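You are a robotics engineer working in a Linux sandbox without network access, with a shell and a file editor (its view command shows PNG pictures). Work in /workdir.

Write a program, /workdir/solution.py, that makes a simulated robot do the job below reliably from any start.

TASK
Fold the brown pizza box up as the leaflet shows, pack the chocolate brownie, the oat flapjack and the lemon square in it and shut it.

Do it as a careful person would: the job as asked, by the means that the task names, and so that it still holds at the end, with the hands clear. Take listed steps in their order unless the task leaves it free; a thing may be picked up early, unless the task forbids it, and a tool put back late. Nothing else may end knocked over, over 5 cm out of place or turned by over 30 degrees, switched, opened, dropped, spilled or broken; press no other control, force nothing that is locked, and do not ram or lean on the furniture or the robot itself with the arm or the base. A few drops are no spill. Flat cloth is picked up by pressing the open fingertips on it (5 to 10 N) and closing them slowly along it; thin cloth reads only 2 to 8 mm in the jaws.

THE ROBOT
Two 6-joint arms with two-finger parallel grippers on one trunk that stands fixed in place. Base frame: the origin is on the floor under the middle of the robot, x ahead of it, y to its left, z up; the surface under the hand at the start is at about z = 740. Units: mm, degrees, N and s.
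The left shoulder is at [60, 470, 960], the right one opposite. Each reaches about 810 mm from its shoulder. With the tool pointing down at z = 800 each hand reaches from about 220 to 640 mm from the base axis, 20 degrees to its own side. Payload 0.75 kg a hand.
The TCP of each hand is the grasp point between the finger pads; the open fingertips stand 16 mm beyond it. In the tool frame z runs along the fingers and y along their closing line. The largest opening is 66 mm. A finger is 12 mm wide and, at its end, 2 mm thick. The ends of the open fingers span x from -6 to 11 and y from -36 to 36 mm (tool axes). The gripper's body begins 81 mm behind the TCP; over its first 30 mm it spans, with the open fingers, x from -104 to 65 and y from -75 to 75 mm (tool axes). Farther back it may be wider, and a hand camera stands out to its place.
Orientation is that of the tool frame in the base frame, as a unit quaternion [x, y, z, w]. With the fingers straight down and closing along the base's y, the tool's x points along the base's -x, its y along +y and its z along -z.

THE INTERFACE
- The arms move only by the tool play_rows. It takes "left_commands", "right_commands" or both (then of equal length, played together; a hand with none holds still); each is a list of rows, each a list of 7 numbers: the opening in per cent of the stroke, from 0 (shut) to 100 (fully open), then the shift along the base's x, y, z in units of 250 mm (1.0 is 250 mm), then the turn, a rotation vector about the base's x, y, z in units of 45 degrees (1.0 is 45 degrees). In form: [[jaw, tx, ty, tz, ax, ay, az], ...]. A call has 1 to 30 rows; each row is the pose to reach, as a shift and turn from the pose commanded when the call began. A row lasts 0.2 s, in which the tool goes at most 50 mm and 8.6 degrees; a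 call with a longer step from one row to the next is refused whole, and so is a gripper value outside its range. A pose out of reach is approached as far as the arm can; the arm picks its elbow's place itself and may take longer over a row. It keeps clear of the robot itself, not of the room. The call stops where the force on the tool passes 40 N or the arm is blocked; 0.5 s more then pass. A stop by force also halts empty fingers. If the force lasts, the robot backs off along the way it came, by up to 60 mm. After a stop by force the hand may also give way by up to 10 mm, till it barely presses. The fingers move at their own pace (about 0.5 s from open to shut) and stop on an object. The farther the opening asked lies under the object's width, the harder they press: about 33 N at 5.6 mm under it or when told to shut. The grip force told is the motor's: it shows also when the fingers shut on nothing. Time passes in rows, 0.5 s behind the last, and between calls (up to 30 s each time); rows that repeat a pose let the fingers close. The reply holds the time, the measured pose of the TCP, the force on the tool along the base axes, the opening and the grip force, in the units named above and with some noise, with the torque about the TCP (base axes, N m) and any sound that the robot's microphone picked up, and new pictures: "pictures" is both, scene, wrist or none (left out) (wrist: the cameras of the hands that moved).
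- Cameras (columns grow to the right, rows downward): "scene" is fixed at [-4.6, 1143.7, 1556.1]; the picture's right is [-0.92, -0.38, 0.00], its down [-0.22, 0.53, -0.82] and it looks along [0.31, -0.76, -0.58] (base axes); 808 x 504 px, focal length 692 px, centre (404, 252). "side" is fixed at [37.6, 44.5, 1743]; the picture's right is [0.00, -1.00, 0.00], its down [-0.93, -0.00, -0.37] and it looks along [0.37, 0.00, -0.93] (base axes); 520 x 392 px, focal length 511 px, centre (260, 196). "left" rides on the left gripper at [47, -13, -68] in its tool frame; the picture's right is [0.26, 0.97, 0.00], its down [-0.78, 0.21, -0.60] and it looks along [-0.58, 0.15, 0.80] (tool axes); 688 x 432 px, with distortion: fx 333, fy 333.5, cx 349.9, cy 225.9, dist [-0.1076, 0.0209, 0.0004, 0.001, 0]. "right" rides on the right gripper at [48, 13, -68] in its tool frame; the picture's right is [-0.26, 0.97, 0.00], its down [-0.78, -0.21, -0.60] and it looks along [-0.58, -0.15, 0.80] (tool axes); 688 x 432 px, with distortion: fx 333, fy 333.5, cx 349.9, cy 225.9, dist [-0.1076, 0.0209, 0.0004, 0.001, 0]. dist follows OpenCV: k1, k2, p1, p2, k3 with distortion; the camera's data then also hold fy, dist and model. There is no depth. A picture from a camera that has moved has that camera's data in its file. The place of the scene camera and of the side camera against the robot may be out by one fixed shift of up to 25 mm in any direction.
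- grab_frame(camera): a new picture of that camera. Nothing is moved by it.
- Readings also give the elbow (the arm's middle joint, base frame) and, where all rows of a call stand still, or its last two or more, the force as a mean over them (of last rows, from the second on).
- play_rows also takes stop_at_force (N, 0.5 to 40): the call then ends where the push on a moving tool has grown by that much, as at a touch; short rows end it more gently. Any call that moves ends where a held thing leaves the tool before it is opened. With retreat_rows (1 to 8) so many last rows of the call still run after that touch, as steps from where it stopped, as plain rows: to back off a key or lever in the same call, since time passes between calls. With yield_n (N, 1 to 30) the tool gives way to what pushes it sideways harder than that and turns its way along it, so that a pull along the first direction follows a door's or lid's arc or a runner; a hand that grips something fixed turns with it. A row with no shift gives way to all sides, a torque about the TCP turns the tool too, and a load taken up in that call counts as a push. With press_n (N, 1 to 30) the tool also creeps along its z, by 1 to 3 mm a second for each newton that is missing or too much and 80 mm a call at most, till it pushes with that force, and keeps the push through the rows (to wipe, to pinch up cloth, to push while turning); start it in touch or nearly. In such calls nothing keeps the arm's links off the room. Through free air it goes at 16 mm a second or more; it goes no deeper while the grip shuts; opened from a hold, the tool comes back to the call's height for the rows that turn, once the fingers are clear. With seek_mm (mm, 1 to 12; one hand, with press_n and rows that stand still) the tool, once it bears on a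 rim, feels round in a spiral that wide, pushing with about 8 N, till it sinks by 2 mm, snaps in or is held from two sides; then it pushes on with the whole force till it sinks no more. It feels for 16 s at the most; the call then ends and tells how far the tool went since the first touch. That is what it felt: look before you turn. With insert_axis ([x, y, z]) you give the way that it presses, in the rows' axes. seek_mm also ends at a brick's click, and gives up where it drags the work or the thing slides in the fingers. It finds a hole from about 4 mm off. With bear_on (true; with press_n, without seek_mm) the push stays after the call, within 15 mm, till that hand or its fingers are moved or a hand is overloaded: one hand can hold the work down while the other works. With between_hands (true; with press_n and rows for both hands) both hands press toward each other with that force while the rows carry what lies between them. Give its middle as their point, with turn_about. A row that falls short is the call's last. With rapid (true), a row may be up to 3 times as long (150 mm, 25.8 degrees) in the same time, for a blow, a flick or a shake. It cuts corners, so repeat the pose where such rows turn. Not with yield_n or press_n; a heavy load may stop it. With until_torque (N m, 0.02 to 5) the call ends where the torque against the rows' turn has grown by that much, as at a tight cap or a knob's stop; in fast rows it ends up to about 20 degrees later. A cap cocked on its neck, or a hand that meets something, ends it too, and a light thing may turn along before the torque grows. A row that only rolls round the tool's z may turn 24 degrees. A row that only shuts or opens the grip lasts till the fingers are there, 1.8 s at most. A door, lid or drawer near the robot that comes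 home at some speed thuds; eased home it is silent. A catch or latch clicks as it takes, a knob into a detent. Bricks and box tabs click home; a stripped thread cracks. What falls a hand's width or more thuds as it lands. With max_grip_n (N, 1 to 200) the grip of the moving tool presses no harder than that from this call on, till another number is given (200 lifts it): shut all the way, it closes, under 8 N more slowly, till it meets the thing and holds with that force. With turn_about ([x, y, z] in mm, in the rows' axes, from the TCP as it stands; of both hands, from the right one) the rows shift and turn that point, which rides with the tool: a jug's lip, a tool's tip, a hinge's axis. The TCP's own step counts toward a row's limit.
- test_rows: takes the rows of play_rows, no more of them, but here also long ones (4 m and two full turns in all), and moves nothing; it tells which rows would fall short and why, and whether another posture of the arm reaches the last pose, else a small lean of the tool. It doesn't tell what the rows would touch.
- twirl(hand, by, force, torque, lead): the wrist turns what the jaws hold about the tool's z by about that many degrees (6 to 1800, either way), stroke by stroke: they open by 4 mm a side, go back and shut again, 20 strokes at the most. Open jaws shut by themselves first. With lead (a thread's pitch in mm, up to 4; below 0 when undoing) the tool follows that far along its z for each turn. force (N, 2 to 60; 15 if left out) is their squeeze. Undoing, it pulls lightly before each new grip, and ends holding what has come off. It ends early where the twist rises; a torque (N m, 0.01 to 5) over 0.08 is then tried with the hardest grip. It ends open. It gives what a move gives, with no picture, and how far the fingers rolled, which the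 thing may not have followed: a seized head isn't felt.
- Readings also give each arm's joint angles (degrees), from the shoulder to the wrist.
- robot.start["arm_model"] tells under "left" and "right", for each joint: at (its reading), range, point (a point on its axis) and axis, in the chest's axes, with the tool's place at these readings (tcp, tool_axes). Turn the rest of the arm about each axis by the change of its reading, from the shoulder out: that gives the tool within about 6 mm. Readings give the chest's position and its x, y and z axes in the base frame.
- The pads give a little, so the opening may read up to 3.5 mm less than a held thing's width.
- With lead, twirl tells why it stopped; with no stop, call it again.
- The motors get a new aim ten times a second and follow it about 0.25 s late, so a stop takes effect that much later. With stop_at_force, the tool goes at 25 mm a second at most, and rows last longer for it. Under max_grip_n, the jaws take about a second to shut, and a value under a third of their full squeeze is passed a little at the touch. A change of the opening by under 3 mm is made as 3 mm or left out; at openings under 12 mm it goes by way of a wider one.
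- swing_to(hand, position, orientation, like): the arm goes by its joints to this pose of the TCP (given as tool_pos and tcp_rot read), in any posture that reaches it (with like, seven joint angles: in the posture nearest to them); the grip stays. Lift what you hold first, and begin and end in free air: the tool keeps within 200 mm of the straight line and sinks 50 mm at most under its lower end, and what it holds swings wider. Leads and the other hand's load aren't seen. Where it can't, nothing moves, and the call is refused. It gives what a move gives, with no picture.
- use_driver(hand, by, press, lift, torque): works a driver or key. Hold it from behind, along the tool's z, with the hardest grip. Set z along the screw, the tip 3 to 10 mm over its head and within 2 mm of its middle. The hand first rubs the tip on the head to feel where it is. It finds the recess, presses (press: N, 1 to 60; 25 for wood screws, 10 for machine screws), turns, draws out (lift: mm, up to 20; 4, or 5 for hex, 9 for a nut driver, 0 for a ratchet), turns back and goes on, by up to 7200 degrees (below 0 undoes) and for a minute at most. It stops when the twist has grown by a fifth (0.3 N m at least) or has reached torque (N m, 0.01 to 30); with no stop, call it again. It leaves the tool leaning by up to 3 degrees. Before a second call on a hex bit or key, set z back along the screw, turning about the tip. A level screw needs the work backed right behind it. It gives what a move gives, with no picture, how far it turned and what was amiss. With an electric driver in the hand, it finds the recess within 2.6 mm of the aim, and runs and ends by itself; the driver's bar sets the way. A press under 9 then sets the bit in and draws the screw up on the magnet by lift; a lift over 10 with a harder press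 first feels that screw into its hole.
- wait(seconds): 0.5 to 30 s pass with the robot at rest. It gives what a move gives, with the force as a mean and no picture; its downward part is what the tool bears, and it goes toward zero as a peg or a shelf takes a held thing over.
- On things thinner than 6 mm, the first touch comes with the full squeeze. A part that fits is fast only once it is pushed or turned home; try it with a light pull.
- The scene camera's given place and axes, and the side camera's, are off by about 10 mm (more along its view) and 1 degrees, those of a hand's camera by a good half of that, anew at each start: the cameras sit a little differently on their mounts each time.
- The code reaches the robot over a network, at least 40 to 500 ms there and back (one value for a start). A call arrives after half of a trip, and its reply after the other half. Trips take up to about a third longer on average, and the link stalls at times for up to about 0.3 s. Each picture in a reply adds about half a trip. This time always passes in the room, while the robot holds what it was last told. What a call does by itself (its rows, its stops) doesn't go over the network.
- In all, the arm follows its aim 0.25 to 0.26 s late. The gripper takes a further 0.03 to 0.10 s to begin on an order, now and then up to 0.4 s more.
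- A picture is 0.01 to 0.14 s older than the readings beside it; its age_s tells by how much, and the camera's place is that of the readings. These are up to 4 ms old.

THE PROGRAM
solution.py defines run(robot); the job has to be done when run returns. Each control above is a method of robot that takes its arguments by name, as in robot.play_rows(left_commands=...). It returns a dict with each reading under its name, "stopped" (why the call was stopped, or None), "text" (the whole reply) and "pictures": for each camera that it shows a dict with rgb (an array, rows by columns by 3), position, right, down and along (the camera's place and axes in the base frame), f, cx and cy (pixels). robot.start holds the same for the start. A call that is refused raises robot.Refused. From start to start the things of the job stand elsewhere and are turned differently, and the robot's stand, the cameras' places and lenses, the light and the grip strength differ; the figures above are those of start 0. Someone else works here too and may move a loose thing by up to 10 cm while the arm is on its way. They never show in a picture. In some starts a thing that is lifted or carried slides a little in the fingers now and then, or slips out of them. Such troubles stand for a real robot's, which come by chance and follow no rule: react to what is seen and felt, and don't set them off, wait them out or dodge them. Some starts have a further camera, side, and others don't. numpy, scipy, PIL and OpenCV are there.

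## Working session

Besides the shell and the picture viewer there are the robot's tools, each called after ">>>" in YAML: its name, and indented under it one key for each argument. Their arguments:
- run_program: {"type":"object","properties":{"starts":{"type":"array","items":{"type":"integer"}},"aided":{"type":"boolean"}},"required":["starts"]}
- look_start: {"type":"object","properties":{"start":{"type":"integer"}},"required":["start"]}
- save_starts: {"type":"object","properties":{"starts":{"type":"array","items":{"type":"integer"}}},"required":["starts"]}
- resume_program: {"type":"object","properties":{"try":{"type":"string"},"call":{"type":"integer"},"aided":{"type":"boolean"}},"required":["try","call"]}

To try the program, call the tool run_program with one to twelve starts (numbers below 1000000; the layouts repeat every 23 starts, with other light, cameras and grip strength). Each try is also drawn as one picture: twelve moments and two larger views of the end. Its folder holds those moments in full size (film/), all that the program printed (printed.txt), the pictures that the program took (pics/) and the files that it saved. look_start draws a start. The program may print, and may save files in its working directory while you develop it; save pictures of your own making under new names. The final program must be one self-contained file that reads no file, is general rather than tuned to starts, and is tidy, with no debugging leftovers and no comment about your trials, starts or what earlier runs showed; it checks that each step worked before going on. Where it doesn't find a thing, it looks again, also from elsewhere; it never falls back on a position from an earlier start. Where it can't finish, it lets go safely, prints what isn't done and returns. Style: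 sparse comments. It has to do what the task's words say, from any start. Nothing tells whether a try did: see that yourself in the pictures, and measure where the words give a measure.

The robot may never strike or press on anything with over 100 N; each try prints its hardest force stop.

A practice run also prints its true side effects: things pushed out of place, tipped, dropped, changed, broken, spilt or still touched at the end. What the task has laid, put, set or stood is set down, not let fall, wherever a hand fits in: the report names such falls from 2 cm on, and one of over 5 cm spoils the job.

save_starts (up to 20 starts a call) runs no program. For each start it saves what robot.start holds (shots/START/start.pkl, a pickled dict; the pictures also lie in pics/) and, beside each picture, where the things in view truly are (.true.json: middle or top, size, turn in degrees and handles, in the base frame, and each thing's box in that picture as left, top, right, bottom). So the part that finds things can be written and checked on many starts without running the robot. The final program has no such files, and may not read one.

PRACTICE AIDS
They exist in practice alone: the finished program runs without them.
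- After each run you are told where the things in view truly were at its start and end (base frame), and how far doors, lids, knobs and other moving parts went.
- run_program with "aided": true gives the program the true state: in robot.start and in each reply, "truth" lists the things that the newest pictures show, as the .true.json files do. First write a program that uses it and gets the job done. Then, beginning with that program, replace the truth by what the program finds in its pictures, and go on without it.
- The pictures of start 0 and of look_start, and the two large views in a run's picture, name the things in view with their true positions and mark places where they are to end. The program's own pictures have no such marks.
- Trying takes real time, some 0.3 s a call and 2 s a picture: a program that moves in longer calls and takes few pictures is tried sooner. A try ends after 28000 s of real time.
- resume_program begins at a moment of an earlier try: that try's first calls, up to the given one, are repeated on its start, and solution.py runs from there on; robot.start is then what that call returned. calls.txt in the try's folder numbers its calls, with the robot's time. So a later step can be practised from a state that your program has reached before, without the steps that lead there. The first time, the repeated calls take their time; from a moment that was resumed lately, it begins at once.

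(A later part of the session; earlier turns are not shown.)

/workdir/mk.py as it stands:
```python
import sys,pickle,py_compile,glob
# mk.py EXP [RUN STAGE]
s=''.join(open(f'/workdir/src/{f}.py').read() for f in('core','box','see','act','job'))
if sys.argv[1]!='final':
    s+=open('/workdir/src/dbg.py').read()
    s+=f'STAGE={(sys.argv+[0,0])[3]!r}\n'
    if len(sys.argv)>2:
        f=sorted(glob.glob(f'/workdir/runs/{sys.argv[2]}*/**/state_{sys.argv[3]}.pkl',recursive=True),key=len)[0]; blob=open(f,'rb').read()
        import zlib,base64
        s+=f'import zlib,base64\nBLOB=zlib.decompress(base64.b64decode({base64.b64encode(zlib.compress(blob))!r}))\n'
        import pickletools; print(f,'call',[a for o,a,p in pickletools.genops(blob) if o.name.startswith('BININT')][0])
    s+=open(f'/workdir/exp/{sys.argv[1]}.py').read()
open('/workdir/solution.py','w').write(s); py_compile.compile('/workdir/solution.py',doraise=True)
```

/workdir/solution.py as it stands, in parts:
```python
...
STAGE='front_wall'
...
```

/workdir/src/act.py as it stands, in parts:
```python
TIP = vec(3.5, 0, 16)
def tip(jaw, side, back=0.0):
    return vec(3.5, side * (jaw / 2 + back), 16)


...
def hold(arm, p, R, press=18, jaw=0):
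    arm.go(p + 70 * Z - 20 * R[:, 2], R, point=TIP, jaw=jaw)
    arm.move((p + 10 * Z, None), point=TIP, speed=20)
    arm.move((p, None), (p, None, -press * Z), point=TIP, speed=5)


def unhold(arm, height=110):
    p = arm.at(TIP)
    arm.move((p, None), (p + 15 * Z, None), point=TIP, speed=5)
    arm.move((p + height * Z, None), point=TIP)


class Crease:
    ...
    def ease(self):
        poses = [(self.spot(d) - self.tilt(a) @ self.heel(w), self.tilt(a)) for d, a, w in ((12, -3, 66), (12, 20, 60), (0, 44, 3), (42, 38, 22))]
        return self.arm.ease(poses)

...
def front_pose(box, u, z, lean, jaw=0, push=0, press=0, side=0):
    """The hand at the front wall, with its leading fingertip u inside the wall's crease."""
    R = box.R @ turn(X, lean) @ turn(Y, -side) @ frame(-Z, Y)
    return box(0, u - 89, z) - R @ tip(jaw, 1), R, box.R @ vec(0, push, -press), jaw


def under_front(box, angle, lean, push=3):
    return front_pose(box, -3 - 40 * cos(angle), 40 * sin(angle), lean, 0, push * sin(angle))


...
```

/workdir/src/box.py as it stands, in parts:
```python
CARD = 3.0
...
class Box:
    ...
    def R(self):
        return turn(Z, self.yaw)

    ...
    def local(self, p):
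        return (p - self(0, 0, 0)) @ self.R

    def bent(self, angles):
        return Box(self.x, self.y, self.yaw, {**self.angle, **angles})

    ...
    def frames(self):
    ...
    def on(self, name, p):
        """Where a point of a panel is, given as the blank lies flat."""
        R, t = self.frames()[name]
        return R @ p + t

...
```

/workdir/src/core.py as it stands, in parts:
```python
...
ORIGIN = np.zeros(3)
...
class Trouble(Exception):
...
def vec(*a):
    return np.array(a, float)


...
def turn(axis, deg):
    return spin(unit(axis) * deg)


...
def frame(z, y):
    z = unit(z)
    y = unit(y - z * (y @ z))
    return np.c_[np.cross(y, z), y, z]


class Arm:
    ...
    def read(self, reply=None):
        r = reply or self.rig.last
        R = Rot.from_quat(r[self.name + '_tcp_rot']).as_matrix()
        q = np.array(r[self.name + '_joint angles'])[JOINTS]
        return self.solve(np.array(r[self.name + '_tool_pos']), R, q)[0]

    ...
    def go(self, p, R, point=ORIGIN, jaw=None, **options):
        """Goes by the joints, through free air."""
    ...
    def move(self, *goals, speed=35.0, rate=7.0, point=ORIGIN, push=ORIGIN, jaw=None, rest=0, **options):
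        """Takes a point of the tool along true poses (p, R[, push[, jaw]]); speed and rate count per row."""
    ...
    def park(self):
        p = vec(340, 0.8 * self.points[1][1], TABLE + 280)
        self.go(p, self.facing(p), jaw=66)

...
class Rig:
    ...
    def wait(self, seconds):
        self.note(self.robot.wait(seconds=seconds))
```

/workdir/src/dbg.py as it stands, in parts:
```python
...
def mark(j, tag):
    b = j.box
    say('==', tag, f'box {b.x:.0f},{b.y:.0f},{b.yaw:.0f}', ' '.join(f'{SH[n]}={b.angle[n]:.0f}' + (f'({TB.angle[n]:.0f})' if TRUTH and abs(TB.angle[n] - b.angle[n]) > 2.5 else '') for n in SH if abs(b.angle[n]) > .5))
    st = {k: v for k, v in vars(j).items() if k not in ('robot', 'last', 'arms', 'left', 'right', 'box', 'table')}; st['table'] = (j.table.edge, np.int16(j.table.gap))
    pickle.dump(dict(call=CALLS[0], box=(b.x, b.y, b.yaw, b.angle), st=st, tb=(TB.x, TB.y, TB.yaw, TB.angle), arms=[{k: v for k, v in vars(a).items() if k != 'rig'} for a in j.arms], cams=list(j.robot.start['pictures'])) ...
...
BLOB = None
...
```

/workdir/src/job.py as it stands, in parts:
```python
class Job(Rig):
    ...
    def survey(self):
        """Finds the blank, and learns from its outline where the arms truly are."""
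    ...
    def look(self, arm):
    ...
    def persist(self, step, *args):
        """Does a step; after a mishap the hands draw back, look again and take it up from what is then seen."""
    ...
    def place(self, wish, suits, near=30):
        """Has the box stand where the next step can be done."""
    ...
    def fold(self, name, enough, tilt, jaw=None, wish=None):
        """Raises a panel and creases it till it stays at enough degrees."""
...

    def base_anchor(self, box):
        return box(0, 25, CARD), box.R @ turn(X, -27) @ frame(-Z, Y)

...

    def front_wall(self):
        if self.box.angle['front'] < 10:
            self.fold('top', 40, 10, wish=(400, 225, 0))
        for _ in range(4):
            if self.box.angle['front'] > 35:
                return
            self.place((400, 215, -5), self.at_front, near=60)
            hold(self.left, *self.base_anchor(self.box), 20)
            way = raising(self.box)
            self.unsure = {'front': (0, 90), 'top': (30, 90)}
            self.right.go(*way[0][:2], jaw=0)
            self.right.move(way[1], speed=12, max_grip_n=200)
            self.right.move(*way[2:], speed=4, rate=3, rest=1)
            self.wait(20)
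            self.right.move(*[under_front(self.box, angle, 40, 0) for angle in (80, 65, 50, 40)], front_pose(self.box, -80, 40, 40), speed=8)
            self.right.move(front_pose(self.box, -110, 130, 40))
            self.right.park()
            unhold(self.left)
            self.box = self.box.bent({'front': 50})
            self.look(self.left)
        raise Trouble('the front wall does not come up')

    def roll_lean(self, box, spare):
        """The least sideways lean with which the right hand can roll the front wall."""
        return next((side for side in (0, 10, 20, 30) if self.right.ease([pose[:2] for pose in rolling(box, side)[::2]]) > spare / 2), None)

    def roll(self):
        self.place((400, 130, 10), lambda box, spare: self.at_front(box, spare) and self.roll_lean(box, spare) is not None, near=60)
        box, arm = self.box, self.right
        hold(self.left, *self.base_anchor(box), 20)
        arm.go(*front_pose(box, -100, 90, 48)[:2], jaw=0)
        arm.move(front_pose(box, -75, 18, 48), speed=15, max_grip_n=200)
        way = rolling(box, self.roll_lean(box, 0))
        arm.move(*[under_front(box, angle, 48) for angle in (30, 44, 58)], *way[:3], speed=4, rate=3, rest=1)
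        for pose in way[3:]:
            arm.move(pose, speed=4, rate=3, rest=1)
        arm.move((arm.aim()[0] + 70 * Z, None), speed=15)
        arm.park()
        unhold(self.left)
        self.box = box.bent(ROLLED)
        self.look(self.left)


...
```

>>> resume_program:
  try: "076_start16"
  call: 335
  aided: true

```text
start 16: the program ran to its end; ended at 1056 s after 33 calls; force stops 0; side effects: none; picture: runs/077_start16/film.png
truly, at the start (base frame, mm): brown pizza box middle [361.0, 100.0, 741.0], turned -25.0 degrees; chocolate brownie middle [534.0, -275.0, 758.0], turned -6.0 degrees; brown pizza box inside top [362.0, 102.0, 743.0], turned -25.0 degrees; oat flapjack middle [551.0, -197.0, 757.0], turned -16.0 degrees; lemon square middle [568.0, -118.0, 757.0], turned -9.0 degrees; brown pizza box front wall middle [313.0, -2.0, 741.0], turned to -0.0 degrees (shut 90.0, open 0.0); brown pizza box wall top middle [301.0, -27.0, 741.0], turned to -0.0 degrees (shut 90.0, open 0.0); brown pizza box right side middle [459.0, 54.0, 741.0], turned to 0.0 degrees (shut 90.0, open 0.0); brown pizza box left side middle [263.0, 147.0, 741.0], turned to 0.0 degrees (shut 90.0, open 0.0); brown pizza box inner wall middle [290.0, -51.0, 741.0], turned to 0.0 degrees (shut 90.0, open 0.0); brown pizza box right front ear middle [410.0, -49.0, 741.0], turned to -0.0 degrees (shut 90.0, open 0.0); brown pizza box left front ear middle [214.0, 43.0, 741.0], turned to -0.0 degrees (shut 90.0, open 0.0); brown pizza box back wall middle [409.0, 203.0, 741.0], turned to -0.0 degrees (shut 90.0, open 0.0); brown pizza box right back ear middle [507.0, 156.0, 741.0], turned to 0.0 degrees (shut 90.0, open 0.0); brown pizza box left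 back ear middle [311.0, 248.0, 741.0], turned to 0.0 degrees (shut 90.0, open 0.0); brown pizza box lid middle [455.0, 301.0, 741.0], turned to 0.0 degrees (shut 90.0, open 0.0)
truly, at the end (base frame, mm): brown pizza box middle [400.0, 126.0, 742.0], turned 10.0 degrees; chocolate brownie middle [534.0, -275.0, 758.0], turned -6.0 degrees; brown pizza box inside top [400.0, 128.0, 743.0], turned 10.0 degrees; oat flapjack middle [551.0, -197.0, 757.0], turned -16.0 degrees; lemon square middle [568.0, -118.0, 757.0], turned -9.0 degrees; brown pizza box left back ear middle [328.0, 200.0, 767.0], turned to 90.1 degrees (shut 90.0, open 0.0); brown pizza box right back ear middle [445.0, 221.0, 769.0], turned to 89.2 degrees (shut 90.0, open 0.0); brown pizza box back wall middle [381.0, 238.0, 742.0], turned to 0.0 degrees (shut 90.0, open 0.0); brown pizza box lid middle [362.0, 344.0, 741.0], turned to -0.0 degrees (shut 90.0, open 0.0); brown pizza box left lid wing middle [265.0, 330.0, 742.0], turned to 0.0 degrees (shut 90.0, open 0.0); brown pizza box right lid wing middle [458.0, 364.0, 742.0], turned to 0.0 degrees (shut 90.0, open 0.0); brown pizza box left side middle [316.0, 111.0, 766.0], turned to 85.6 degrees (shut 90.0, open 0.0); brown pizza box right side middle [487.0, 141.0, 765.0], turned to 81.2 degrees (shut 90.0, open 0.0); brown pizza box lid flap middle [344.0, 446.0, 742.0], turned to 0.0 degrees (shut 90.0, open 0.0); brown pizza box inner wall middle [418.0, 29.0, 797.0], turned to 71.8 degrees (shut 90.0, open 0.0); brown pizza box left front ear middle [360.0, 31.0, 768.0], turned to 88.4 degrees (shut 90.0, open 0.0)
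truly, parts that move: brown pizza box front wall turns from 90 (shut) to 0 (open) degrees: -0 at the start, -2.4 to 90.6 on the way, 51.9 at the end; brown pizza box wall top turns from 90 (shut) to 0 (open) degrees: -0 at the start, -0.4 to 59 on the way, 29.1 at the end; brown pizza box right side turns from 90 (shut) to 0 (open) degrees: 0 at the start, 0 to 90.7 on the way, 81.2 at the end; brown pizza box left side turns from 90 (shut) to 0 (open) degrees: 0 at the start, 0 to 90 on the way, 85.6 at the end; brown pizza box inner wall turns from 90 (shut) to 0 (open) degrees: 0 at the start, -0.1 to 124.8 on the way, 71.8 at the end; brown pizza box right front ear turns from 90 (shut) to 0 (open) degrees: -0 at the start, -2.8 to 152.5 on the way, 86.8 at the end; brown pizza box left front ear turns from 90 (shut) to 0 (open) degrees: -0 at the start, -7.2 to 155.9 on the way, 88.4 at the end; brown pizza box back wall turns from 90 (shut) to 0 (open) degrees: -0 at the start, -0.9 to 0.5 on the way, 0 at the end
345 see 1.05 401,131,10 
368 see 0.98 402,130,10 FW=91(52) WT=90(29) IW=90(72)
368 == roll box 402,130,10 LS=86 RS=81 FW=91(52) WT=90(29) IW=90(72) LFE=91 RFE=87 LBE=90 RBE=91
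```

```bash
cd /workdir; cut -c1-170 runs/077_start16/detail.txt | sed -n 10,45p
```

```text
345 view.snap.grip l[ -7 160 215] F[ 5 -6  0] w66/0
345 see 1.05 401,131,10 
346 roll.hold.go l[ 1 34 90] F[-4  5  2] w0/0
347 roll.hold.move l[ 1 25 12] F[-4  3  4] w0/0
348 roll.hold.move l[ 1 24  3] F[ 0  1 25] w0/0
349 _run_code.roll.go r[  -2 -189   87] F[-8 -5  2] w0/26
350 _run_code.roll.move r[  -2 -165   16] F[-7 -5  4] w0/26
351 _run_code.roll.move r[ -3 -84  53] F[-11  -9   3] w42/0 FW=82 WT=16 IW=65 LFE=92 RFE=90
352 _run_code.roll.move r[ -3 -84  42] F[-11  -8   5] w45/0 WT=21 IW=83
353 _run_code.roll.move r[ -3 -83  32] F[-6 -5  5] w42/1 RS=85 FW=86 WT=25 IW=101 LFE=90
354 _run_code.roll.move r[ -3 -84  22] F[-9 -9  3] w40/1 FW=89 WT=27 IW=118
355 _run_code.roll.move r[ -3 -81  20] F[-6 -6  5] w31/1 RS=86 WT=29 IW=123
356 _run_code.roll.move r[ -4 -81  19] F[-11 -13   7] w20/12 LS=87 FW=90 WT=35 IW=125
357 _run_code.roll.move r[ -3 -84  17] F[3 6 4] w15/10 WT=47 IW=123
358 _run_code.roll.move r[ -3 -86  16] F[4 7 7] w9/13 RS=88 WT=57 IW=122
359 _run_code.roll.move r[ -3 -86  16] F[-12 -15  11] w9/12 T 400,127,10 LS=88 WT=59 IW=120
360 _run_code.roll.move r[ -5 -81  14] F[14 20 -7] w41/2 T 401,127,10 FW=88 WT=41 IW=106
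361 _run_code.roll.move r[ -1 -86  84] F[ 1  1 -5] w40/0 T 400,126,10 LS=86 RS=81 FW=52 WT=29 IW=72 LFE=88 RFE=87
362 roll.park.go r[-152 -489  263] F[7 1 1] w66/0
363 roll.unhold.move l[ 2 23 17] F[ 5 -5 -6] w0/0
364 roll.unhold.move l[  2  24 110] F[ 0  0 -6] w0/0
365 look.gaze.go l[-52 113 207] F[ 1 -1 -4] w66/0
366 view.snap.grip l[-52 113 209] F[ 2 -3 -3] w66/0
367 look.gaze.go l[ -7 159 215] F[ 6 -6  1] w66/0
368 view.snap.grip l[ -7 160 215] F[ 7 -6  2] w66/0
368 see 0.98 402,130,10 FW=91(52) WT=90(29) IW=90(72)
368 == roll box 402,130,10 LS=86 RS=81 FW=91(52) WT=90(29) IW=90(72) LFE=91 RFE=87 LBE=90 RBE=91
```

```bash
cd /workdir; python3 - <<'E'
s=open('src/act.py').read()
i=s.index('def under_front')
s=s[:i]+'''def under_front(box, angle, force=0.0, reach=40):
    """The fingertips under the inner wall, reach mm from the wall top's crease, with the front wall at this angle."""
    shape = box.bent({'front': angle})
    _, y, z = box.local(shape.on('inner', vec(0, -137 - reach, 0)))
    _, push, lift = force * box.R.T @ shape.frames()['inner'][0] @ Z
    return front_pose(box, y + 89, max(z, 4), 48, 0, push, -lift)


def raising(box):
    """Poses that wedge the fingertips under the inner wall's lifted edge and push the front wall upright."""
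    _, y, z = box.local(box.bent({'front': 0}).on('inner', vec(0, -190.8, 0)))
    way = [front_pose(box, y + 89 + u, h, 48, 0, push) for u, h, push in ((-30, 60, 0), (-12, 4, 0), (0.55 * z, 4, 1))]
    return way + [under_front(box, angle, 3, max(40, 46 - angle / 5)) for angle in range(4, 101, 8)]


# The leading fingertip's way over the wall top and down inside: share of the sideways lean, u, z, lean, jaw, push, press.
ROLL = [(0, 10, 86, 48, 28, 5, 1), (0, 20, 82, 46, 46, 6, 3), (0, 29, 74, 42, 55, 5, 5), (0, 35.5, 62.5, 35, 58, 3, 7), (0.3, 37.5, 49.5, 25, 53, 0, 8),
        (0.7, 35, 38.5, 12, 45, -2, 8), (1, 29, 28.5, 3, 35, -2, 6), (1, 19, 21, -1, 23, 0, 4), (1, 12, 19, -1, 13, 0, 3),
        (1, 9, 18, -1, 8, 0, 3), (1, 8, 18, -1, 0, 0, 3), (1, 24, 19, -1, 40, 0, 0)]


def rolling(box, side):
    return [front_pose(box, *row, side=side * share) for share, *row in ROLL]
'''
open('src/act.py','w').write(s)
s=open('src/job.py').read()
i=s.index('    def front_wall'); k=s.index('    def roll_lean')
s=s[:i]+'''    def front_wall(self):
        for _ in range(4):
            if self.box.angle['front'] > 30:
                return
            if self.box.angle['front'] < 8:
                self.fold('inner', 17, 10, wish=(400, 225, 0))
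            self.place((400, 205, 0), self.at_front, near=60)
            box, arm, way = self.box, self.right, raising(self.box)
            hold(self.left, *self.base_anchor(box, -10), 20)
            self.unsure = {'front': (0, 90)}
            arm.go(*way[0][:2], jaw=0)
            arm.move(way[1], speed=12, max_grip_n=200)
            for k in range(2, len(way), 3):
                arm.move(*way[k:k + 3], speed=5, rest=1)
            self.wait(20)
            arm.move(*[under_front(box, angle) for angle in (85, 70, 55, 40)], front_pose(box, -120, 70, 48), speed=10)
            arm.park()
            unhold(self.left)
            self.look(self.left)
        raise Trouble('the front wall does not come up')

'''+s[k:]
s=s.replace('''    def base_anchor(self, box):
        return box(0, 25, CARD)''','''    def base_anchor(self, box, y=25):
        return box(0, y, CARD)''')
s=s.replace('''        arm.go(*front_pose(box, -100, 90, 48)[:2], jaw=0)
        arm.move(front_pose(box, -75, 18, 48), speed=15, max_grip_n=200)
        way = rolling(box, self.roll_lean(box, 0))
        arm.move(*[under_front(box, angle, 48) for angle in (30, 44, 58)], *way[:3], speed=4, rate=3, rest=1)
        for pose in way[3:]:
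''','''        arm.go(*front_pose(box, -125, 80, 48)[:2], jaw=0)
        arm.move(under_front(box, 28), speed=15, max_grip_n=200)
        way = rolling(box, self.roll_lean(box, 0))
        arm.move(*[under_front(box, angle, (angle - 30) / 15) for angle in (40, 52, 64, 76)], speed=6, rest=1)
        for pose in way:
''')
open('src/job.py','w').write(s)
E
cat > exp/b.py <<'E'
STEPS='sides ears front_wall roll'.split()
@guard
def run(j):
    if not BLOB: j.survey(); mark(j,'survey')
    for s in STEPS[STEPS.index(STAGE)+1 if STAGE in STEPS else 0:]: j.persist(getattr(j,s)); mark(j,s)
E
python3 mk.py b 076_start16 ears
```

```text
/workdir/runs/076_start16/state_ears.pkl call 191
```

>>> resume_program:
  try: "076_start16"
  call: 191
  aided: true

```text
start 16: the program ran to its end; ended at 800 s after 87 calls; force stops 0; side effects: none; picture: runs/078_start16/film.png
truly, at the start (base frame, mm): brown pizza box middle [361.0, 100.0, 741.0], turned -25.0 degrees; chocolate brownie middle [534.0, -275.0, 758.0], turned -6.0 degrees; brown pizza box inside top [362.0, 102.0, 743.0], turned -25.0 degrees; oat flapjack middle [551.0, -197.0, 757.0], turned -16.0 degrees; lemon square middle [568.0, -118.0, 757.0], turned -9.0 degrees; brown pizza box front wall middle [313.0, -2.0, 741.0], turned to -0.0 degrees (shut 90.0, open 0.0); brown pizza box wall top middle [301.0, -27.0, 741.0], turned to -0.0 degrees (shut 90.0, open 0.0); brown pizza box right side middle [459.0, 54.0, 741.0], turned to 0.0 degrees (shut 90.0, open 0.0); brown pizza box left side middle [263.0, 147.0, 741.0], turned to 0.0 degrees (shut 90.0, open 0.0); brown pizza box inner wall middle [290.0, -51.0, 741.0], turned to 0.0 degrees (shut 90.0, open 0.0); brown pizza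 box right front ear middle [410.0, -49.0, 741.0], turned to -0.0 degrees (shut 90.0, open 0.0); brown pizza box left front ear middle [214.0, 43.0, 741.0], turned to -0.0 degrees (shut 90.0, open 0.0); brown pizza box back wall middle [409.0, 203.0, 741.0], turned to -0.0 degrees (shut 90.0, open 0.0); brown pizza box right back ear middle [507.0, 156.0, 741.0], turned to 0.0 degrees (shut 90.0, open 0.0); brown pizza box left back ear middle [311.0, 248.0, 741.0], turned to 0.0 degrees (shut 90.0, open 0.0); brown pizza box lid middle [455.0, 301.0, 741.0], turned to 0.0 degrees (shut 90.0, open 0.0)
truly, at the end (base frame, mm): brown pizza box middle [402.0, 127.0, 742.0], turned 12.0 degrees; chocolate brownie middle [534.0, -275.0, 758.0], turned -6.0 degrees; brown pizza box inside top [402.0, 129.0, 743.0], turned 12.0 degrees; oat flapjack middle [551.0, -197.0, 757.0], turned -16.0 degrees; lemon square middle [568.0, -118.0, 757.0], turned -9.0 degrees; brown pizza box left back ear middle [328.0, 199.0, 767.0], turned to 91.1 degrees (shut 90.0, open 0.0); brown pizza box right back ear middle [445.0, 223.0, 769.0], turned to 90.2 degrees (shut 90.0, open 0.0); brown pizza box back wall middle [380.0, 238.0, 742.0], turned to 0.0 degrees (shut 90.0, open 0.0); brown pizza box lid middle [358.0, 344.0, 742.0], turned to -0.0 degrees (shut 90.0, open 0.0); brown pizza box left lid wing middle [261.0, 327.0, 742.0], turned to 0.0 degrees (shut 90.0, open 0.0); brown pizza box right lid wing middle [453.0, 367.0, 742.0], turned to 0.0 degrees (shut 90.0, open 0.0); brown pizza box left side middle [318.0, 110.0, 766.0], turned to 85.6 degrees (shut 90.0, open 0.0); brown pizza box right side middle [488.0, 145.0, 765.0], turned to 81.2 degrees (shut 90.0, open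 0.0); brown pizza box lid flap middle [337.0, 445.0, 742.0], turned to 0.0 degrees (shut 90.0, open 0.0); brown pizza box inner wall middle [422.0, 30.0, 798.0], turned to 72.1 degrees (shut 90.0, open 0.0); brown pizza box left front ear middle [364.0, 31.0, 768.0], turned to 88.4 degrees (shut 90.0, open 0.0)
truly, parts that move: brown pizza box front wall turns from 90 (shut) to 0 (open) degrees: -0 at the start, -2.4 to 91.4 on the way, 52.6 at the end; brown pizza box wall top turns from 90 (shut) to 0 (open) degrees: -0 at the start, -0.3 to 56.9 on the way, 26.4 at the end; brown pizza box right side turns from 90 (shut) to 0 (open) degrees: 0 at the start, 0 to 90.7 on the way, 81.2 at the end; brown pizza box left side turns from 90 (shut) to 0 (open) degrees: 0 at the start, 0 to 90 on the way, 85.6 at the end; brown pizza box inner wall turns from 90 (shut) to 0 (open) degrees: 0 at the start, -0.6 to 123.7 on the way, 72.1 at the end; brown pizza box right front ear turns from 90 (shut) to 0 (open) degrees: -0 at the start, -2.8 to 152.5 on the way, 87.4 at the end; brown pizza box left front ear turns from 90 (shut) to 0 (open) degrees: -0 at the start, -7.2 to 155.9 on the way, 88.4 at the end; brown pizza box back wall turns from 90 (shut) to 0 (open) degrees: -0 at the start, -0.9 to 0.5 on the way, 0 at the end
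193 see 1.02 403,232,0 
202 see 0.99 401,233,0 IW=-0(-0)
211 see 1.14 401,237,0 IW=11(11)
219 see 1.00 399,242,-0 IW=17(17)
238 see 1.04 399,242,-0 FW=52(52)
238 == front_wall box 399,242,-0 LS=84 RS=81 FW=52 IW=21 LFE=90 RFE=87(90) LBE=91 RBE=92
248 see 1.03 400,130,10 
261 STOP persist.roll.move r[ -6 -75  24] F[-5 -6  0] w36/2 stopped in row 5 (right hand): the held thing left the tool; the commanded pose is now the measured one
278 see 0.98 403,132,12 FW=91(53) WT=90(26) IW=90(72)
278 == roll box 403,132,12 LS=86 RS=81 FW=91(53) WT=90(26) IW=90(72) LFE=89 RFE=88 LBE=91 RBE=92
```

```bash
cd /workdir; grep -v -E 'look\.|snap|hold\.|land\.|slide' runs/078_start16/detail.txt | cut -c1-150
```

```text
192 fold.hover.go l[ -22 -165  115] F[-8  9  0] w66/0 T 401,227,0 LS=86 RS=81 FW=-1 LFE=92 RFE=90 LBE=92 RBE=91
193 see 1.02 403,232,0 
196 fold.stroke.move l[ -20 -164    2] F[ 7 -8 12] w57/9 T 401,226,0 FW=-0
197 stroke.roll.move l[ -20 -164    2] F[ 4 -6 14] w57/8 WT=1
198 fold.stroke.grip l[ -20 -164    2] F[ 4 -6 14] w57/9
199 stroke.roll.move l[ -23 -149   10] F[ 1 -2  4] w18/0 T 400,226,-1 LFE=105
200 stroke.rock.move l[ -23 -174    3] F[-7  9  6] w66/1 T 400,229,0 LFE=92
201 fold.stroke.move l[ -24 -175  114] F[ 1 -1 -4] w66/0
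202 see 0.99 401,233,0 IW=-0(-0)
205 fold.stroke.move l[ -21 -164    2] F[ 3 -6 13] w55/9 T 400,228,0
206 stroke.roll.move l[ -21 -164    3] F[ 5 -5 12] w55/9
207 fold.stroke.grip l[ -21 -166    3] F[ 0 -1  9] w44/9 T 400,231,0 WT=0 IW=2
208 stroke.roll.move l[ -22 -159   19] F[ 1  0 20] w41/17 T 399,232,0 WT=5 IW=37 LFE=99
209 stroke.rock.move l[ -19 -175    4] F[-6  9  4] w64/0 T 399,233,0 WT=0 IW=11 LFE=92
210 fold.stroke.move l[ -22 -177  114] F[ 2 -1 -5] w64/0
211 see 1.14 401,237,0 IW=11(11)
214 fold.stroke.move l[ -19 -163    2] F[ 7 -8 10] w57/10 T 398,231,0
215 fold.stroke.grip l[ -19 -163    2] F[ 6 -8 10] w57/10
216 stroke.roll.move l[ -21 -157   19] F[ 3 -6 11] w43/9 T 397,237,-1 WT=10 IW=43 LFE=102
217 stroke.rock.move l[ -20 -172    3] F[-8  9  6] w64/1 T 397,238,0 WT=0 IW=17 LFE=92
218 fold.stroke.move l[ -21 -173  115] F[ 0 -1 -5] w64/0 T 398,238,0
219 see 1.00 399,242,-0 IW=17(17)
223 persist.front_wall.go r[  -2 -219   58] F[-6 -5  3] w0/25
224 persist.front_wall.move r[  -1 -202    2] F[-5 -6  5] w0/25
225 persist.front_wall.move r[  -1 -175   28] F[ 0  0 -8] w0/26 FW=9 WT=6 IW=25
226 persist.front_wall.move r[  -1 -155   56] F[ 1 -1 -7] w0/26 FW=24 WT=10 IW=32
227 persist.front_wall.move r[  -3 -124   80] F[ -8 -11   3] w0/26 FW=50
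228 persist.front_wall.move r[ -4 -89  87] F[-10 -14   3] w0/26 FW=75
229 persist.front_wall.move r[ -4 -65  83] F[-11 -17   3] w0/26 FW=91 RFE=91
230 persist.front_wall.wait LS=84 WT=11 IW=33
231 persist.front_wall.move r[   0 -210   66] F[ 7  9 -6] w0/26 FW=52 WT=3 IW=19 RFE=90
232 front_wall.park.go r[ -59 -618  263] F[7 3 1] w66/0
238 see 1.04 399,242,-0 FW=52(52)
238 == front_wall box 399,242,-0 LS=84 RS=81 FW=52 IW=21 LFE=90 RFE=87(90) LBE=91 RBE=92
248 see 1.03 400,130,10 
252 persist.roll.go r[  -2 -214   78] F[-8 -3  3] w0/22
253 persist.roll.move r[  -2 -159   49] F[-7 -5  2] w0/22
254 persist.roll.move r[ -6 -93  86] F[-9 -7  3] w0/23 FW=81
255 persist.roll.move r[ -9 -78  76] F[-7 -7  5] w28/0 FW=91 WT=8 IW=28 RFE=91
256 persist.roll.move r[-10 -75  67] F[-10 -10   7] w46/1 WT=12 IW=36 LFE=101 RFE=94
257 persist.roll.move r[ -9 -72  52] F[-8 -8  6] w56/0 WT=17 IW=53 LFE=106 RFE=97
258 persist.roll.move r[-10 -72  37] F[-4 -4  5] w59/1 IW=78 LFE=102 RFE=95
259 persist.roll.move r[ -8 -72  29] F[-7 -4  6] w53/2 WT=15 IW=98 LFE=92 RFE=91
260 persist.roll.move r[ -7 -73  27] F[-11  -7   9] w45/1 RS=83 WT=18 IW=108
261 persist.roll.move r[ -6 -75  24] F[-5 -6  0] w36/2 T 400,124,10 RS=85 FW=89 WT=24 IW=114 LFE=90 RFE=90
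261 STOP persist.roll.move r[ -6 -75  24] F[-5 -6  0] w36/2 stopped in row 5 (right hand): the held thing left the tool; the commanded pose is now the
262 roll.move.restore l[ 0 24  3] F[ 4 -3 16] w0/7 IW=116
263 persist.roll.move r[ -6 -75  24] F[-4 -1  2] w35/2 WT=23
264 persist.roll.move r[ -5 -80  23] F[-14 -16   1] w24/6 T 400,125,10 RS=86 WT=30 IW=123
265 persist.roll.move r[ -2 -83  23] F[ 9 12  0] w15/14 T 401,126,11 LS=87 FW=90 WT=42 IW=124
266 persist.roll.move r[ -1 -84  23] F[ 9 11 -2] w11/17 T 402,127,11 WT=50
267 persist.roll.move r[  0 -85  23] F[-16 -21   6] w8/33 T 402,127,12 RS=88 WT=57 IW=122
268 persist.roll.move r[  1 -78  32] F[11 16 -3] w40/1 T 402,128,12 FW=86 WT=37 IW=98
269 persist.roll.move r[  3 -81  98] F[ 1  1 -5] w40/0 T 402,127,12 LS=86 RS=81 FW=53 WT=26 IW=72 LFE=88 RFE=87
270 park.go.sync
271 roll.park.go r[-152 -487  262] F[8 1 0] w66/0
274 gaze.go.sync
278 see 0.98 403,132,12 FW=91(53) WT=90(26) IW=90(72)
278 == roll box 403,132,12 LS=86 RS=81 FW=91(53) WT=90(26) IW=90(72) LFE=89 RFE=88 LBE=91 RBE=92
```

```bash
cd /workdir; python3 - <<'E'
s=open('src/act.py').read()
s=s.replace('''# The leading fingertip's way''','''def top_pose(box, side, front, lean, back=0.0):
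    """The fingertips on both faces of the wall top, at its crease with the front wall."""
    R = box.R @ turn(X, lean) @ frame(-Z, side * Y)
    return box.bent({'front': front}).on('front', vec(0, -136.5, CARD / 2)) - R @ (TIP + back * Z), R


def top_way(arm, box):
    return max((arm.ease([top_pose(box, side, 55, lean, back) for lean, back in ((14, 80), (14, 0), (-15, 0), (-43, 0))]), side) for side in (1, -1))


def fold_top(arm, box, dwell):
    """Creases the wall top; the jaws cover the crease next to it, which would give way first."""
    start, side = box.angle['front'], top_way(arm, box)[1]
    arm.go(*top_pose(box, side, start, 14, 80), jaw=36)
    arm.move(top_pose(box, side, start, 14), speed=15)
    arm.move((*top_pose(box, side, start, 14), ORIGIN, 0), speed=4, max_grip_n=200, rest=3)
    arm.move(*[(*top_pose(box, side, start + (38 - start) * t, 14 - 57 * t), -7 * min(1, 2 * t) * Z) for t in np.linspace(0, 1, 14)], rest=1)
    arm.rig.wait(dwell)
    arm.move(*[top_pose(box, side, 46, lean) for lean in np.linspace(-38, -6, 6)])
    arm.move((*top_pose(box, side, 46, -6), ORIGIN, 36), rest=2)
    arm.move(top_pose(box, side, 46, -6, 80), speed=15)


# The leading fingertip's way''')
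open('src/act.py','w').write(s)
s=open('src/job.py').read()
s=s.replace('''    def roll_lean''','''    def wall_top(self):
        for _ in range(3):
            if self.box.angle['top'] > 35:
                return
            self.place((400, 205, 0), lambda box, spare: top_way(self.left, box)[0] > spare / 2, near=150)
            self.unsure = {'front': (20, 80), 'top': (0, 90), 'inner': (0, 60)}
            fold_top(self.left, self.box, 25)
            self.box = self.box.bent({'front': 46, 'top': 50, 'inner': 10})
            self.look(self.left)
        raise Trouble('the wall top does not fold')

    def roll_lean''')
open('src/job.py','w').write(s)
E
sed -i "s/front_wall roll'/front_wall wall_top roll'/" exp/b.py
python3 mk.py b 078_start16 front_wall
```

```text
/workdir/runs/078_start16/state_front_wall.pkl call 238
```

>>> resume_program:
  try: "078_start16"
  call: 238
  aided: true

```text
start 16: the program ran to its end; ended at 956 s after 90 calls; force stops 3, the hardest at 41 N; side effects: bake box is still touched; bake box inner is still touched; picture: runs/079_start16/film.png
truly, at the start (base frame, mm): brown pizza box middle [361.0, 100.0, 741.0], turned -25.0 degrees; chocolate brownie middle [534.0, -275.0, 758.0], turned -6.0 degrees; brown pizza box inside top [362.0, 102.0, 743.0], turned -25.0 degrees; oat flapjack middle [551.0, -197.0, 757.0], turned -16.0 degrees; lemon square middle [568.0, -118.0, 757.0], turned -9.0 degrees; brown pizza box front wall middle [313.0, -2.0, 741.0], turned to -0.0 degrees (shut 90.0, open 0.0); brown pizza box wall top middle [301.0, -27.0, 741.0], turned to -0.0 degrees (shut 90.0, open 0.0); brown pizza box right side middle [459.0, 54.0, 741.0], turned to 0.0 degrees (shut 90.0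, open 0.0); brown pizza box left side middle [263.0, 147.0, 741.0], turned to 0.0 degrees (shut 90.0, open 0.0); brown pizza box inner wall middle [290.0, -51.0, 741.0], turned to 0.0 degrees (shut 90.0, open 0.0); brown pizza box right front ear middle [410.0, -49.0, 741.0], turned to -0.0 degrees (shut 90.0, open 0.0); brown pizza box left front ear middle [214.0, 43.0, 741.0], turned to -0.0 degrees (shut 90.0, open 0.0); brown pizza box back wall middle [409.0, 203.0, 741.0], turned to -0.0 degrees (shut 90.0, open 0.0); brown pizza box right back ear middle [507.0, 156.0, 741.0], turned to 0.0 degrees (shut 90.0, open 0.0); brown pizza box left back ear middle [311.0, 248.0, 741.0], turned to 0.0 degrees (shut 90.0, open 0.0); brown pizza box lid middle [455.0, 301.0, 741.0], turned to 0.0 degrees (shut 90.0, open 0.0)
truly, at the end (base frame, mm): brown pizza box middle [403.0, 131.0, 741.0], turned 10.0 degrees; chocolate brownie middle [534.0, -275.0, 758.0], turned -6.0 degrees; brown pizza box inside top [403.0, 132.0, 743.0], turned 10.0 degrees; oat flapjack middle [551.0, -197.0, 757.0], turned -16.0 degrees; lemon square middle [568.0, -118.0, 757.0], turned -9.0 degrees; brown pizza box inner wall middle [417.0, 52.0, 789.0], turned to 31.2 degrees (shut 90.0, open 0.0); brown pizza box wall top middle [422.0, 26.0, 787.0], turned to 82.7 degrees (shut 90.0, open 0.0); brown pizza box left front ear middle [359.0, 49.0, 766.0], turned to 117.8 degrees (shut 90.0, open 0.0); brown pizza box front wall middle [421.0, 33.0, 763.0], turned to 65.1 degrees (shut 90.0, open 0.0); brown pizza box right back ear middle [444.0, 225.0, 766.0], turned to 90.0 degrees (shut 90.0, open 0.0); brown pizza box left back ear middle [332.0, 204.0, 766.0], turned to 91.0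 degrees (shut 90.0, open 0.0); brown pizza box back wall middle [383.0, 242.0, 742.0], turned to 0.0 degrees (shut 90.0, open 0.0); brown pizza box right side middle [486.0, 146.0, 766.0], turned to 89.2 degrees (shut 90.0, open 0.0); brown pizza box right front ear middle [476.0, 75.0, 766.0], turned to 127.7 degrees (shut 90.0, open 0.0); brown pizza box left side middle [320.0, 116.0, 766.0], turned to 89.5 degrees (shut 90.0, open 0.0); brown pizza box lid middle [364.0, 348.0, 742.0], turned to -0.0 degrees (shut 90.0, open 0.0)
truly, parts that move: brown pizza box front wall turns from 90 (shut) to 0 (open) degrees: -0 at the start, -1 to 90.7 on the way, 65.1 at the end; brown pizza box wall top turns from 90 (shut) to 0 (open) degrees: -0 at the start, -0 to 96.1 on the way, 82.7 at the end; brown pizza box right side turns from 90 (shut) to 0 (open) degrees: 0 at the start, 0 to 89.6 on the way, 89.2 at the end; brown pizza box left side turns from 90 (shut) to 0 (open) degrees: 0 at the start, 0 to 89.9 on the way, 89.5 at the end; brown pizza box inner wall turns from 90 (shut) to 0 (open) degrees: 0 at the start, -0.6 to 42.7 on the way, 31.2 at the end; brown pizza box right front ear turns from 90 (shut) to 0 (open) degrees: -0 at the start, -0 to 134.8 on the way, 127.7 at the end; brown pizza box left front ear turns from 90 (shut) to 0 (open) degrees: -0 at the start, -0 to 131 on the way, 117.8 at the end; brown pizza box back wall turns from 90 (shut) to 0 (open) degrees: -0 at the start, -0.2 to 0.1 on the way, 0 at the end
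250 see 1.02 398,247,-0 FW=41(41) WT=52(52) IW=13(14)
250 == wall_top box 398,247,-0 LS=84 RS=82 FW=41 WT=52 IW=13 LFE=90 RFE=88 LBE=91 RBE=92
260 see 1.05 401,130,10 
271 STOP persist.roll.move r[-12 -54  64] F[-4 -3  4] w54/0 stopped in row 5 (right hand): the force on the tool passed its limit at 41 N (the readings are from after the
the right hand was stopped: stopped in row 5 (right hand): the force on the tool passed its limit at 41 N (the readings are from after the stop); the commanded pose is now the measured one; trying again
286 see 1.09 402,133,10 FW=58(52) IW=15(19)
299 STOP persist.roll.move r[-13 -57  55] F[ 8 10  5] w36/1 stopped in row 4 (right hand): the force on the tool passed its limit at 40 N (the readings are from after the
the right hand was stopped: stopped in row 4 (right hand): the force on the tool passed its limit at 40 N (the readings are from after the stop); the commanded pose is now the measured one; trying again
314 see 1.07 403,135,10 FW=57(52)
327 STOP persist.roll.move r[-12 -57  55] F[ 6 10  4] w35/1 stopped in row 5 (right hand): the force on the tool passed its limit at 40 N (the readings are from after the
328 TROUBLE the right hand was stopped: stopped in row 5 (right hand): the force on the tool passed its limit at 40 N (the readings are from after the stop); the commanded pose is now the measured one ['persist', 'roll', 'move', 'follow', 'follow', 'play']
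```

```bash
cd /workdir; grep -v -E 'look\.|snap|hold\.|land\.|slide' runs/079_start16/detail.txt | cut -c1-150
```

```text
239 wall_top.fold_top.go l[  -2 -138  115] F[-9 10  0] w36/0 T 398,237,0 LS=84 RS=81 FW=52 WT=3 IW=19 LFE=92 RFE=90 LBE=91 RBE=90
240 wall_top.fold_top.move l[  -1 -118   38] F[ 2 -2  3] w36/0
241 wall_top.fold_top.move l[  -1 -118   37] F[-2  1  6] w3/33 T 398,239,0 WT=18 IW=14
242 wall_top.fold_top.move l[  -1 -128   28] F[ 4 -3  8] w2/33 T 399,240,-1 FW=32 WT=93
243 wall_top.fold_top.wait T 397,242,-1 FW=29 WT=96
244 wall_top.fold_top.move l[  -2 -123   34] F[-8  6  2] w2/33 T 397,242,0 FW=39 WT=52 IW=9
245 wall_top.fold_top.move l[  -1 -122   34] F[-7  6  2] w36/0 FW=41 IW=14
246 wall_top.fold_top.move l[  -1 -113  111] F[ 0 -1 -5] w36/0
250 see 1.02 398,247,-0 FW=41(41) WT=52(52) IW=13(14)
250 == wall_top box 398,247,-0 LS=84 RS=82 FW=41 WT=52 IW=13 LFE=90 RFE=88 LBE=91 RBE=92
260 see 1.05 401,130,10 
264 persist.roll.go r[  -2 -215   78] F[-7 -4  2] w0/23
265 persist.roll.move r[  -3 -131   62] F[-8 -5  3] w0/23
266 persist.roll.move r[ -5 -70  69] F[-9 -8  3] w0/22 FW=72 WT=63 IW=19
267 persist.roll.move r[-12 -75  75] F[ 9  7 -4] w28/0 FW=57 WT=71 IW=24
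268 persist.roll.move r[-13 -68  71] F[-6 -5  9] w45/0 RS=84 WT=84 IW=26 RFE=98
269 persist.roll.move r[-12 -62  70] F[-12 -11  19] w54/0 LS=89 RS=88 WT=87 IW=28 LFE=99 RFE=105
270 persist.roll.move r[-12 -57  68] F[-19 -15  26] w57/0 FW=59 WT=86 IW=30 LFE=110 RFE=115
271 persist.roll.move r[-12 -54  64] F[-4 -3  4] w54/0 FW=62 WT=82 IW=33 LFE=122 RFE=126
271 STOP persist.roll.move r[-12 -54  64] F[-4 -3  4] w54/0 stopped in row 5 (right hand): the force on the tool passed its limit at 41 N (the reading
272 roll.move.restore l[ 1 25  3] F[-1  2 19] w0/2 IW=32 LFE=106 RFE=115
273 persist.withdraw.move l[ 5 21  9] F[ 3 -2 -5] w0/3 WT=84 IW=30 LFE=103 RFE=114
274 persist.withdraw.move l[ 4 31 46] F[ 6 -5 -6] w0/3
275 persist.withdraw.move l[  5  32 187] F[ 0 -1 -6] w0/3 LFE=102 RFE=112
276 park.go.sync T 400,126,10 IW=30
277 withdraw.park.go l[-19 254 263] F[ 6 -4  1] w66/0
278 persist.withdraw.move r[-10 -50  69] F[ 1  1 -1] w66/0 T 401,127,10 FW=60 WT=85 IW=28 LFE=95 RFE=105
279 persist.withdraw.move r[-10 -60 111] F[12 11 -3] w66/0 T 401,130,10 LS=86 RS=81 FW=52 WT=57 IW=19 LFE=92 RFE=90
280 persist.withdraw.move r[ -8 -61 191] F[ 1  0 -6] w66/0
281 park.go.sync
282 withdraw.park.go r[-151 -488  264] F[7 2 1] w66/0
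286 see 1.09 402,133,10 FW=58(52) IW=15(19)
290 persist.roll.go r[  -2 -214   78] F[-8 -3  4] w0/26
291 persist.roll.move r[  -2 -130   61] F[-9 -6  4] w0/26
292 persist.roll.move r[ -4 -69  67] F[-10  -8   2] w0/25 FW=73 WT=64
293 persist.roll.move r[-13 -75  74] F[ 7  4 -4] w28/0 FW=57 WT=72 IW=24
294 persist.roll.move r[-14 -67  71] F[-7 -7  9] w45/0 RS=84 FW=58 WT=83 IW=26 LFE=93 RFE=99
295 persist.roll.move r[-13 -61  70] F[-13 -13  19] w54/0 LS=89 RS=88 WT=87 IW=28 LFE=100 RFE=106
296 persist.roll.move r[-13 -57  69] F[-18 -14  26] w57/0 FW=60 WT=85 IW=30 LFE=110 RFE=115
297 persist.roll.move r[-13 -54  63] F[-14  -9  31] w53/0 FW=62 WT=83 IW=32 LFE=121 RFE=126
298 persist.roll.move r[-14 -54  57] F[-19 -11  28] w45/0 RS=90 FW=64 WT=82 IW=33 LFE=128 RFE=133
299 persist.roll.move r[-13 -57  55] F[ 8 10  5] w36/1 FW=65 LFE=124 RFE=132
299 STOP persist.roll.move r[-13 -57  55] F[ 8 10  5] w36/1 stopped in row 4 (right hand): the force on the tool passed its limit at 40 N (the reading
300 roll.move.restore l[ 0 25  3] F[ 2 -1 18] w0/0 WT=83 IW=31 LFE=112 RFE=131
301 persist.withdraw.move l[ 2 21  7] F[ 0 -1 -6] w0/0
302 persist.withdraw.move l[ 3 33 44] F[ 6 -6 -5] w0/0
303 persist.withdraw.move l[  5  32 187] F[ 0  0 -4] w0/0 LFE=110 RFE=130
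304 park.go.sync
305 withdraw.park.go l[-20 251 262] F[ 7 -3  2] w66/0 IW=30 LFE=108 RFE=128
306 persist.withdraw.move r[-13 -55  58] F[ 1  0 -2] w47/0 T 403,127,10 RS=87 FW=63 WT=84 IW=29 LFE=100 RFE=117
307 persist.withdraw.move r[-16 -56 104] F[13 15 -2] w47/0 T 402,131,10 LS=86 RS=81 FW=52 WT=57 IW=19 LFE=92 RFE=90
308 persist.withdraw.move r[-17 -55 198] F[-6 -8 -4] w47/0
309 park.go.sync
310 withdraw.park.go r[-155 -490  263] F[7 2 1] w66/0
314 see 1.07 403,135,10 FW=57(52)
318 persist.roll.go r[  -2 -214   78] F[-8 -4  3] w0/26
319 persist.roll.move r[  -2 -130   61] F[-9 -6  3] w0/26
320 persist.roll.move r[ -4 -69  67] F[-9 -8  3] w0/26 FW=73 WT=64
321 persist.roll.move r[-13 -75  74] F[11  8 -5] w28/0 FW=57 WT=72 IW=24
322 persist.roll.move r[-14 -67  71] F[-7 -6  9] w46/0 RS=84 WT=84 IW=27 LFE=94 RFE=99
323 persist.roll.move r[-13 -62  70] F[-13 -12  19] w53/0 LS=89 RS=88 WT=87 IW=28 LFE=101 RFE=106
324 persist.roll.move r[-13 -57  68] F[-18 -15  26] w57/0 FW=59 WT=86 IW=30 LFE=112 RFE=116
325 persist.roll.move r[-13 -54  63] F[-15 -10  31] w52/0 FW=62 WT=83 IW=32 LFE=124 RFE=127
326 persist.roll.move r[-13 -54  57] F[-18 -11  27] w45/0 RS=89 FW=63 LFE=131 RFE=135
327 persist.roll.move r[-12 -57  55] F[ 6 10  4] w35/1 T 403,131,10 FW=65 WT=81 LFE=126 RFE=134
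327 STOP persist.roll.move r[-12 -57  55] F[ 6 10  4] w35/1 stopped in row 5 (right hand): the force on the tool passed its limit at 40 N (the reading
328 roll.move.restore l[ 1 25  3] F[ 1  0 19] w0/4 WT=83 IW=31 LFE=118 RFE=128
328 TROUBLE the right hand was stopped: stopped in row 5 (right hand): the force on the tool passed its limit at 40 N (the readings are from after the
```

```bash
cd /workdir; python3 - <<'E'
s=open('src/act.py').read()
s=s.replace("with its leading fingertip u inside the wall's crease","with its lower fingertip u inside the wall's crease").replace("box(0, u - 89, z) - R @ tip(jaw, 1)","box(0, u - 89, z) - R @ tip(jaw, -1)")
i=s.index("# The leading fingertip's way"); k=s.index('def rolling')
s=s[:i]+'''# The lower finger bears the front wall while the upper one takes the inner wall over: share of the sideways lean, u, z, lean, jaw, push, press.
ROLL = [(0, -62, 12, 45, 44, 0, 0), (0, -36, 22, 45, 44, 1, 0), (0, -23, 33, 45, 44, 3, -1), (0, -13, 37, 45, 44, 5, -1), (0, -3, 38, 45, 44, 6, 0),
        (0, -3, 38, 30, 43, 5, 3), (0.4, -3, 38, 16, 40, 3, 6), (0.8, -3, 36, 5, 37, 1, 8), (1, -3, 28, 0, 31, 0, 6), (1, -2.5, 21, -1, 20, 0, 4),
        (1, -2, 19, -1, 13, 0, 3), (1, -1, 18, -1, 8, 0, 3), (1, 3, 18, -1, 0, 0, 3), (1, -16, 19, -1, 40, 0, 0)]


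'''+s[k:]
open('src/act.py','w').write(s)
s=open('src/job.py').read()
s=s.replace('''        arm.go(*front_pose(box, -125, 80, 48)[:2], jaw=0)
        arm.move(under_front(box, 28), speed=15, max_grip_n=200)
        way = rolling(box, self.roll_lean(box, 0))
        arm.move(*[under_front(box, angle, (angle - 30) / 15) for angle in (40, 52, 64, 76)], speed=6, rest=1)
        for pose in way:
''','''        way = rolling(box, self.roll_lean(box, 0))
        arm.go(*front_pose(box, -110, 70, 45, 44)[:2], jaw=44)
        arm.move(way[0], speed=15, max_grip_n=200)
        for pose in way[1:]:
''')
open('src/job.py','w').write(s)
E
python3 mk.py b 079_start16 wall_top
```

```text
/workdir/runs/079_start16/state_wall_top.pkl call 250
```

>>> resume_program:
  try: "079_start16"
  call: 250
  aided: true

```text
start 16: the program ran to its end; ended at 847 s after 36 calls; force stops 0; side effects: none; picture: runs/080_start16/film.png
truly, at the start (base frame, mm): brown pizza box middle [361.0, 100.0, 741.0], turned -25.0 degrees; chocolate brownie middle [534.0, -275.0, 758.0], turned -6.0 degrees; brown pizza box inside top [362.0, 102.0, 743.0], turned -25.0 degrees; oat flapjack middle [551.0, -197.0, 757.0], turned -16.0 degrees; lemon square middle [568.0, -118.0, 757.0], turned -9.0 degrees; brown pizza box front wall middle [313.0, -2.0, 741.0], turned to -0.0 degrees (shut 90.0, open 0.0); brown pizza box wall top middle [301.0, -27.0, 741.0], turned to -0.0 degrees (shut 90.0, open 0.0); brown pizza box right side middle [459.0, 54.0, 741.0], turned to 0.0 degrees (shut 90.0, open 0.0); brown pizza box left side middle [263.0, 147.0, 741.0], turned to 0.0 degrees (shut 90.0, open 0.0); brown pizza box inner wall middle [290.0, -51.0, 741.0], turned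 to 0.0 degrees (shut 90.0, open 0.0); brown pizza box right front ear middle [410.0, -49.0, 741.0], turned to -0.0 degrees (shut 90.0, open 0.0); brown pizza box left front ear middle [214.0, 43.0, 741.0], turned to -0.0 degrees (shut 90.0, open 0.0); brown pizza box back wall middle [409.0, 203.0, 741.0], turned to -0.0 degrees (shut 90.0, open 0.0); brown pizza box right back ear middle [507.0, 156.0, 741.0], turned to 0.0 degrees (shut 90.0, open 0.0); brown pizza box left back ear middle [311.0, 248.0, 741.0], turned to 0.0 degrees (shut 90.0, open 0.0); brown pizza box lid middle [455.0, 301.0, 741.0], turned to 0.0 degrees (shut 90.0, open 0.0)
truly, at the end (base frame, mm): brown pizza box middle [401.0, 127.0, 742.0], turned 10.0 degrees; chocolate brownie middle [534.0, -275.0, 758.0], turned -6.0 degrees; brown pizza box inside top [401.0, 128.0, 743.0], turned 10.0 degrees; oat flapjack middle [551.0, -197.0, 757.0], turned -16.0 degrees; lemon square middle [568.0, -118.0, 757.0], turned -9.0 degrees; brown pizza box left back ear middle [329.0, 201.0, 766.0], turned to 91.0 degrees (shut 90.0, open 0.0); brown pizza box right back ear middle [443.0, 221.0, 766.0], turned to 90.0 degrees (shut 90.0, open 0.0); brown pizza box back wall middle [381.0, 238.0, 741.0], turned to -0.0 degrees (shut 90.0, open 0.0); brown pizza box lid middle [363.0, 345.0, 741.0], turned to 0.0 degrees (shut 90.0, open 0.0); brown pizza box left lid wing middle [265.0, 331.0, 742.0], turned to 0.0 degrees (shut 90.0, open 0.0); brown pizza box right lid wing middle [459.0, 365.0, 742.0], turned to 0.0 degrees (shut 90.0, open 0.0); brown pizza box left side middle [318.0, 112.0, 766.0], turned to 88.3 degrees (shut 90.0, open 0.0); brown pizza box right side middle [485.0, 142.0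, 766.0], turned to 88.3 degrees (shut 90.0, open 0.0); brown pizza box lid flap middle [345.0, 447.0, 742.0], turned to 0.0 degrees (shut 90.0, open 0.0); brown pizza box wall top middle [416.0, 42.0, 791.0], turned to 69.8 degrees (shut 90.0, open 0.0); brown pizza box inner wall middle [415.0, 46.0, 768.0], turned to 108.0 degrees (shut 90.0, open 0.0)
truly, parts that move: brown pizza box front wall turns from 90 (shut) to 0 (open) degrees: -0 at the start, -0 to 91.4 on the way, 89.7 at the end; brown pizza box wall top turns from 90 (shut) to 0 (open) degrees: -0 at the start, -0 to 96.3 on the way, 69.8 at the end; brown pizza box right side turns from 90 (shut) to 0 (open) degrees: 0 at the start, 0 to 89.9 on the way, 88.3 at the end; brown pizza box left side turns from 90 (shut) to 0 (open) degrees: 0 at the start, 0 to 89.9 on the way, 88.3 at the end; brown pizza box inner wall turns from 90 (shut) to 0 (open) degrees: 0 at the start, 0 to 109.8 on the way, 108 at the end; brown pizza box right front ear turns from 90 (shut) to 0 (open) degrees: -0 at the start, -0 to 102.8 on the way, 89.6 at the end; brown pizza box left front ear turns from 90 (shut) to 0 (open) degrees: -0 at the start, -0 to 108.5 on the way, 89.6 at the end; brown pizza box back wall turns from 90 (shut) to 0 (open) degrees: -0 at the start, -0.2 to -0 on the way, -0 at the end
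260 see 1.04 401,132,10 
286 see 1.05 403,132,10 WT=90(70) IW=90(108)
286 == roll box 403,132,10 LS=88 RS=88 FW=89 WT=90(70) IW=90(108) LFE=91 RFE=88 LBE=91 RBE=92
```

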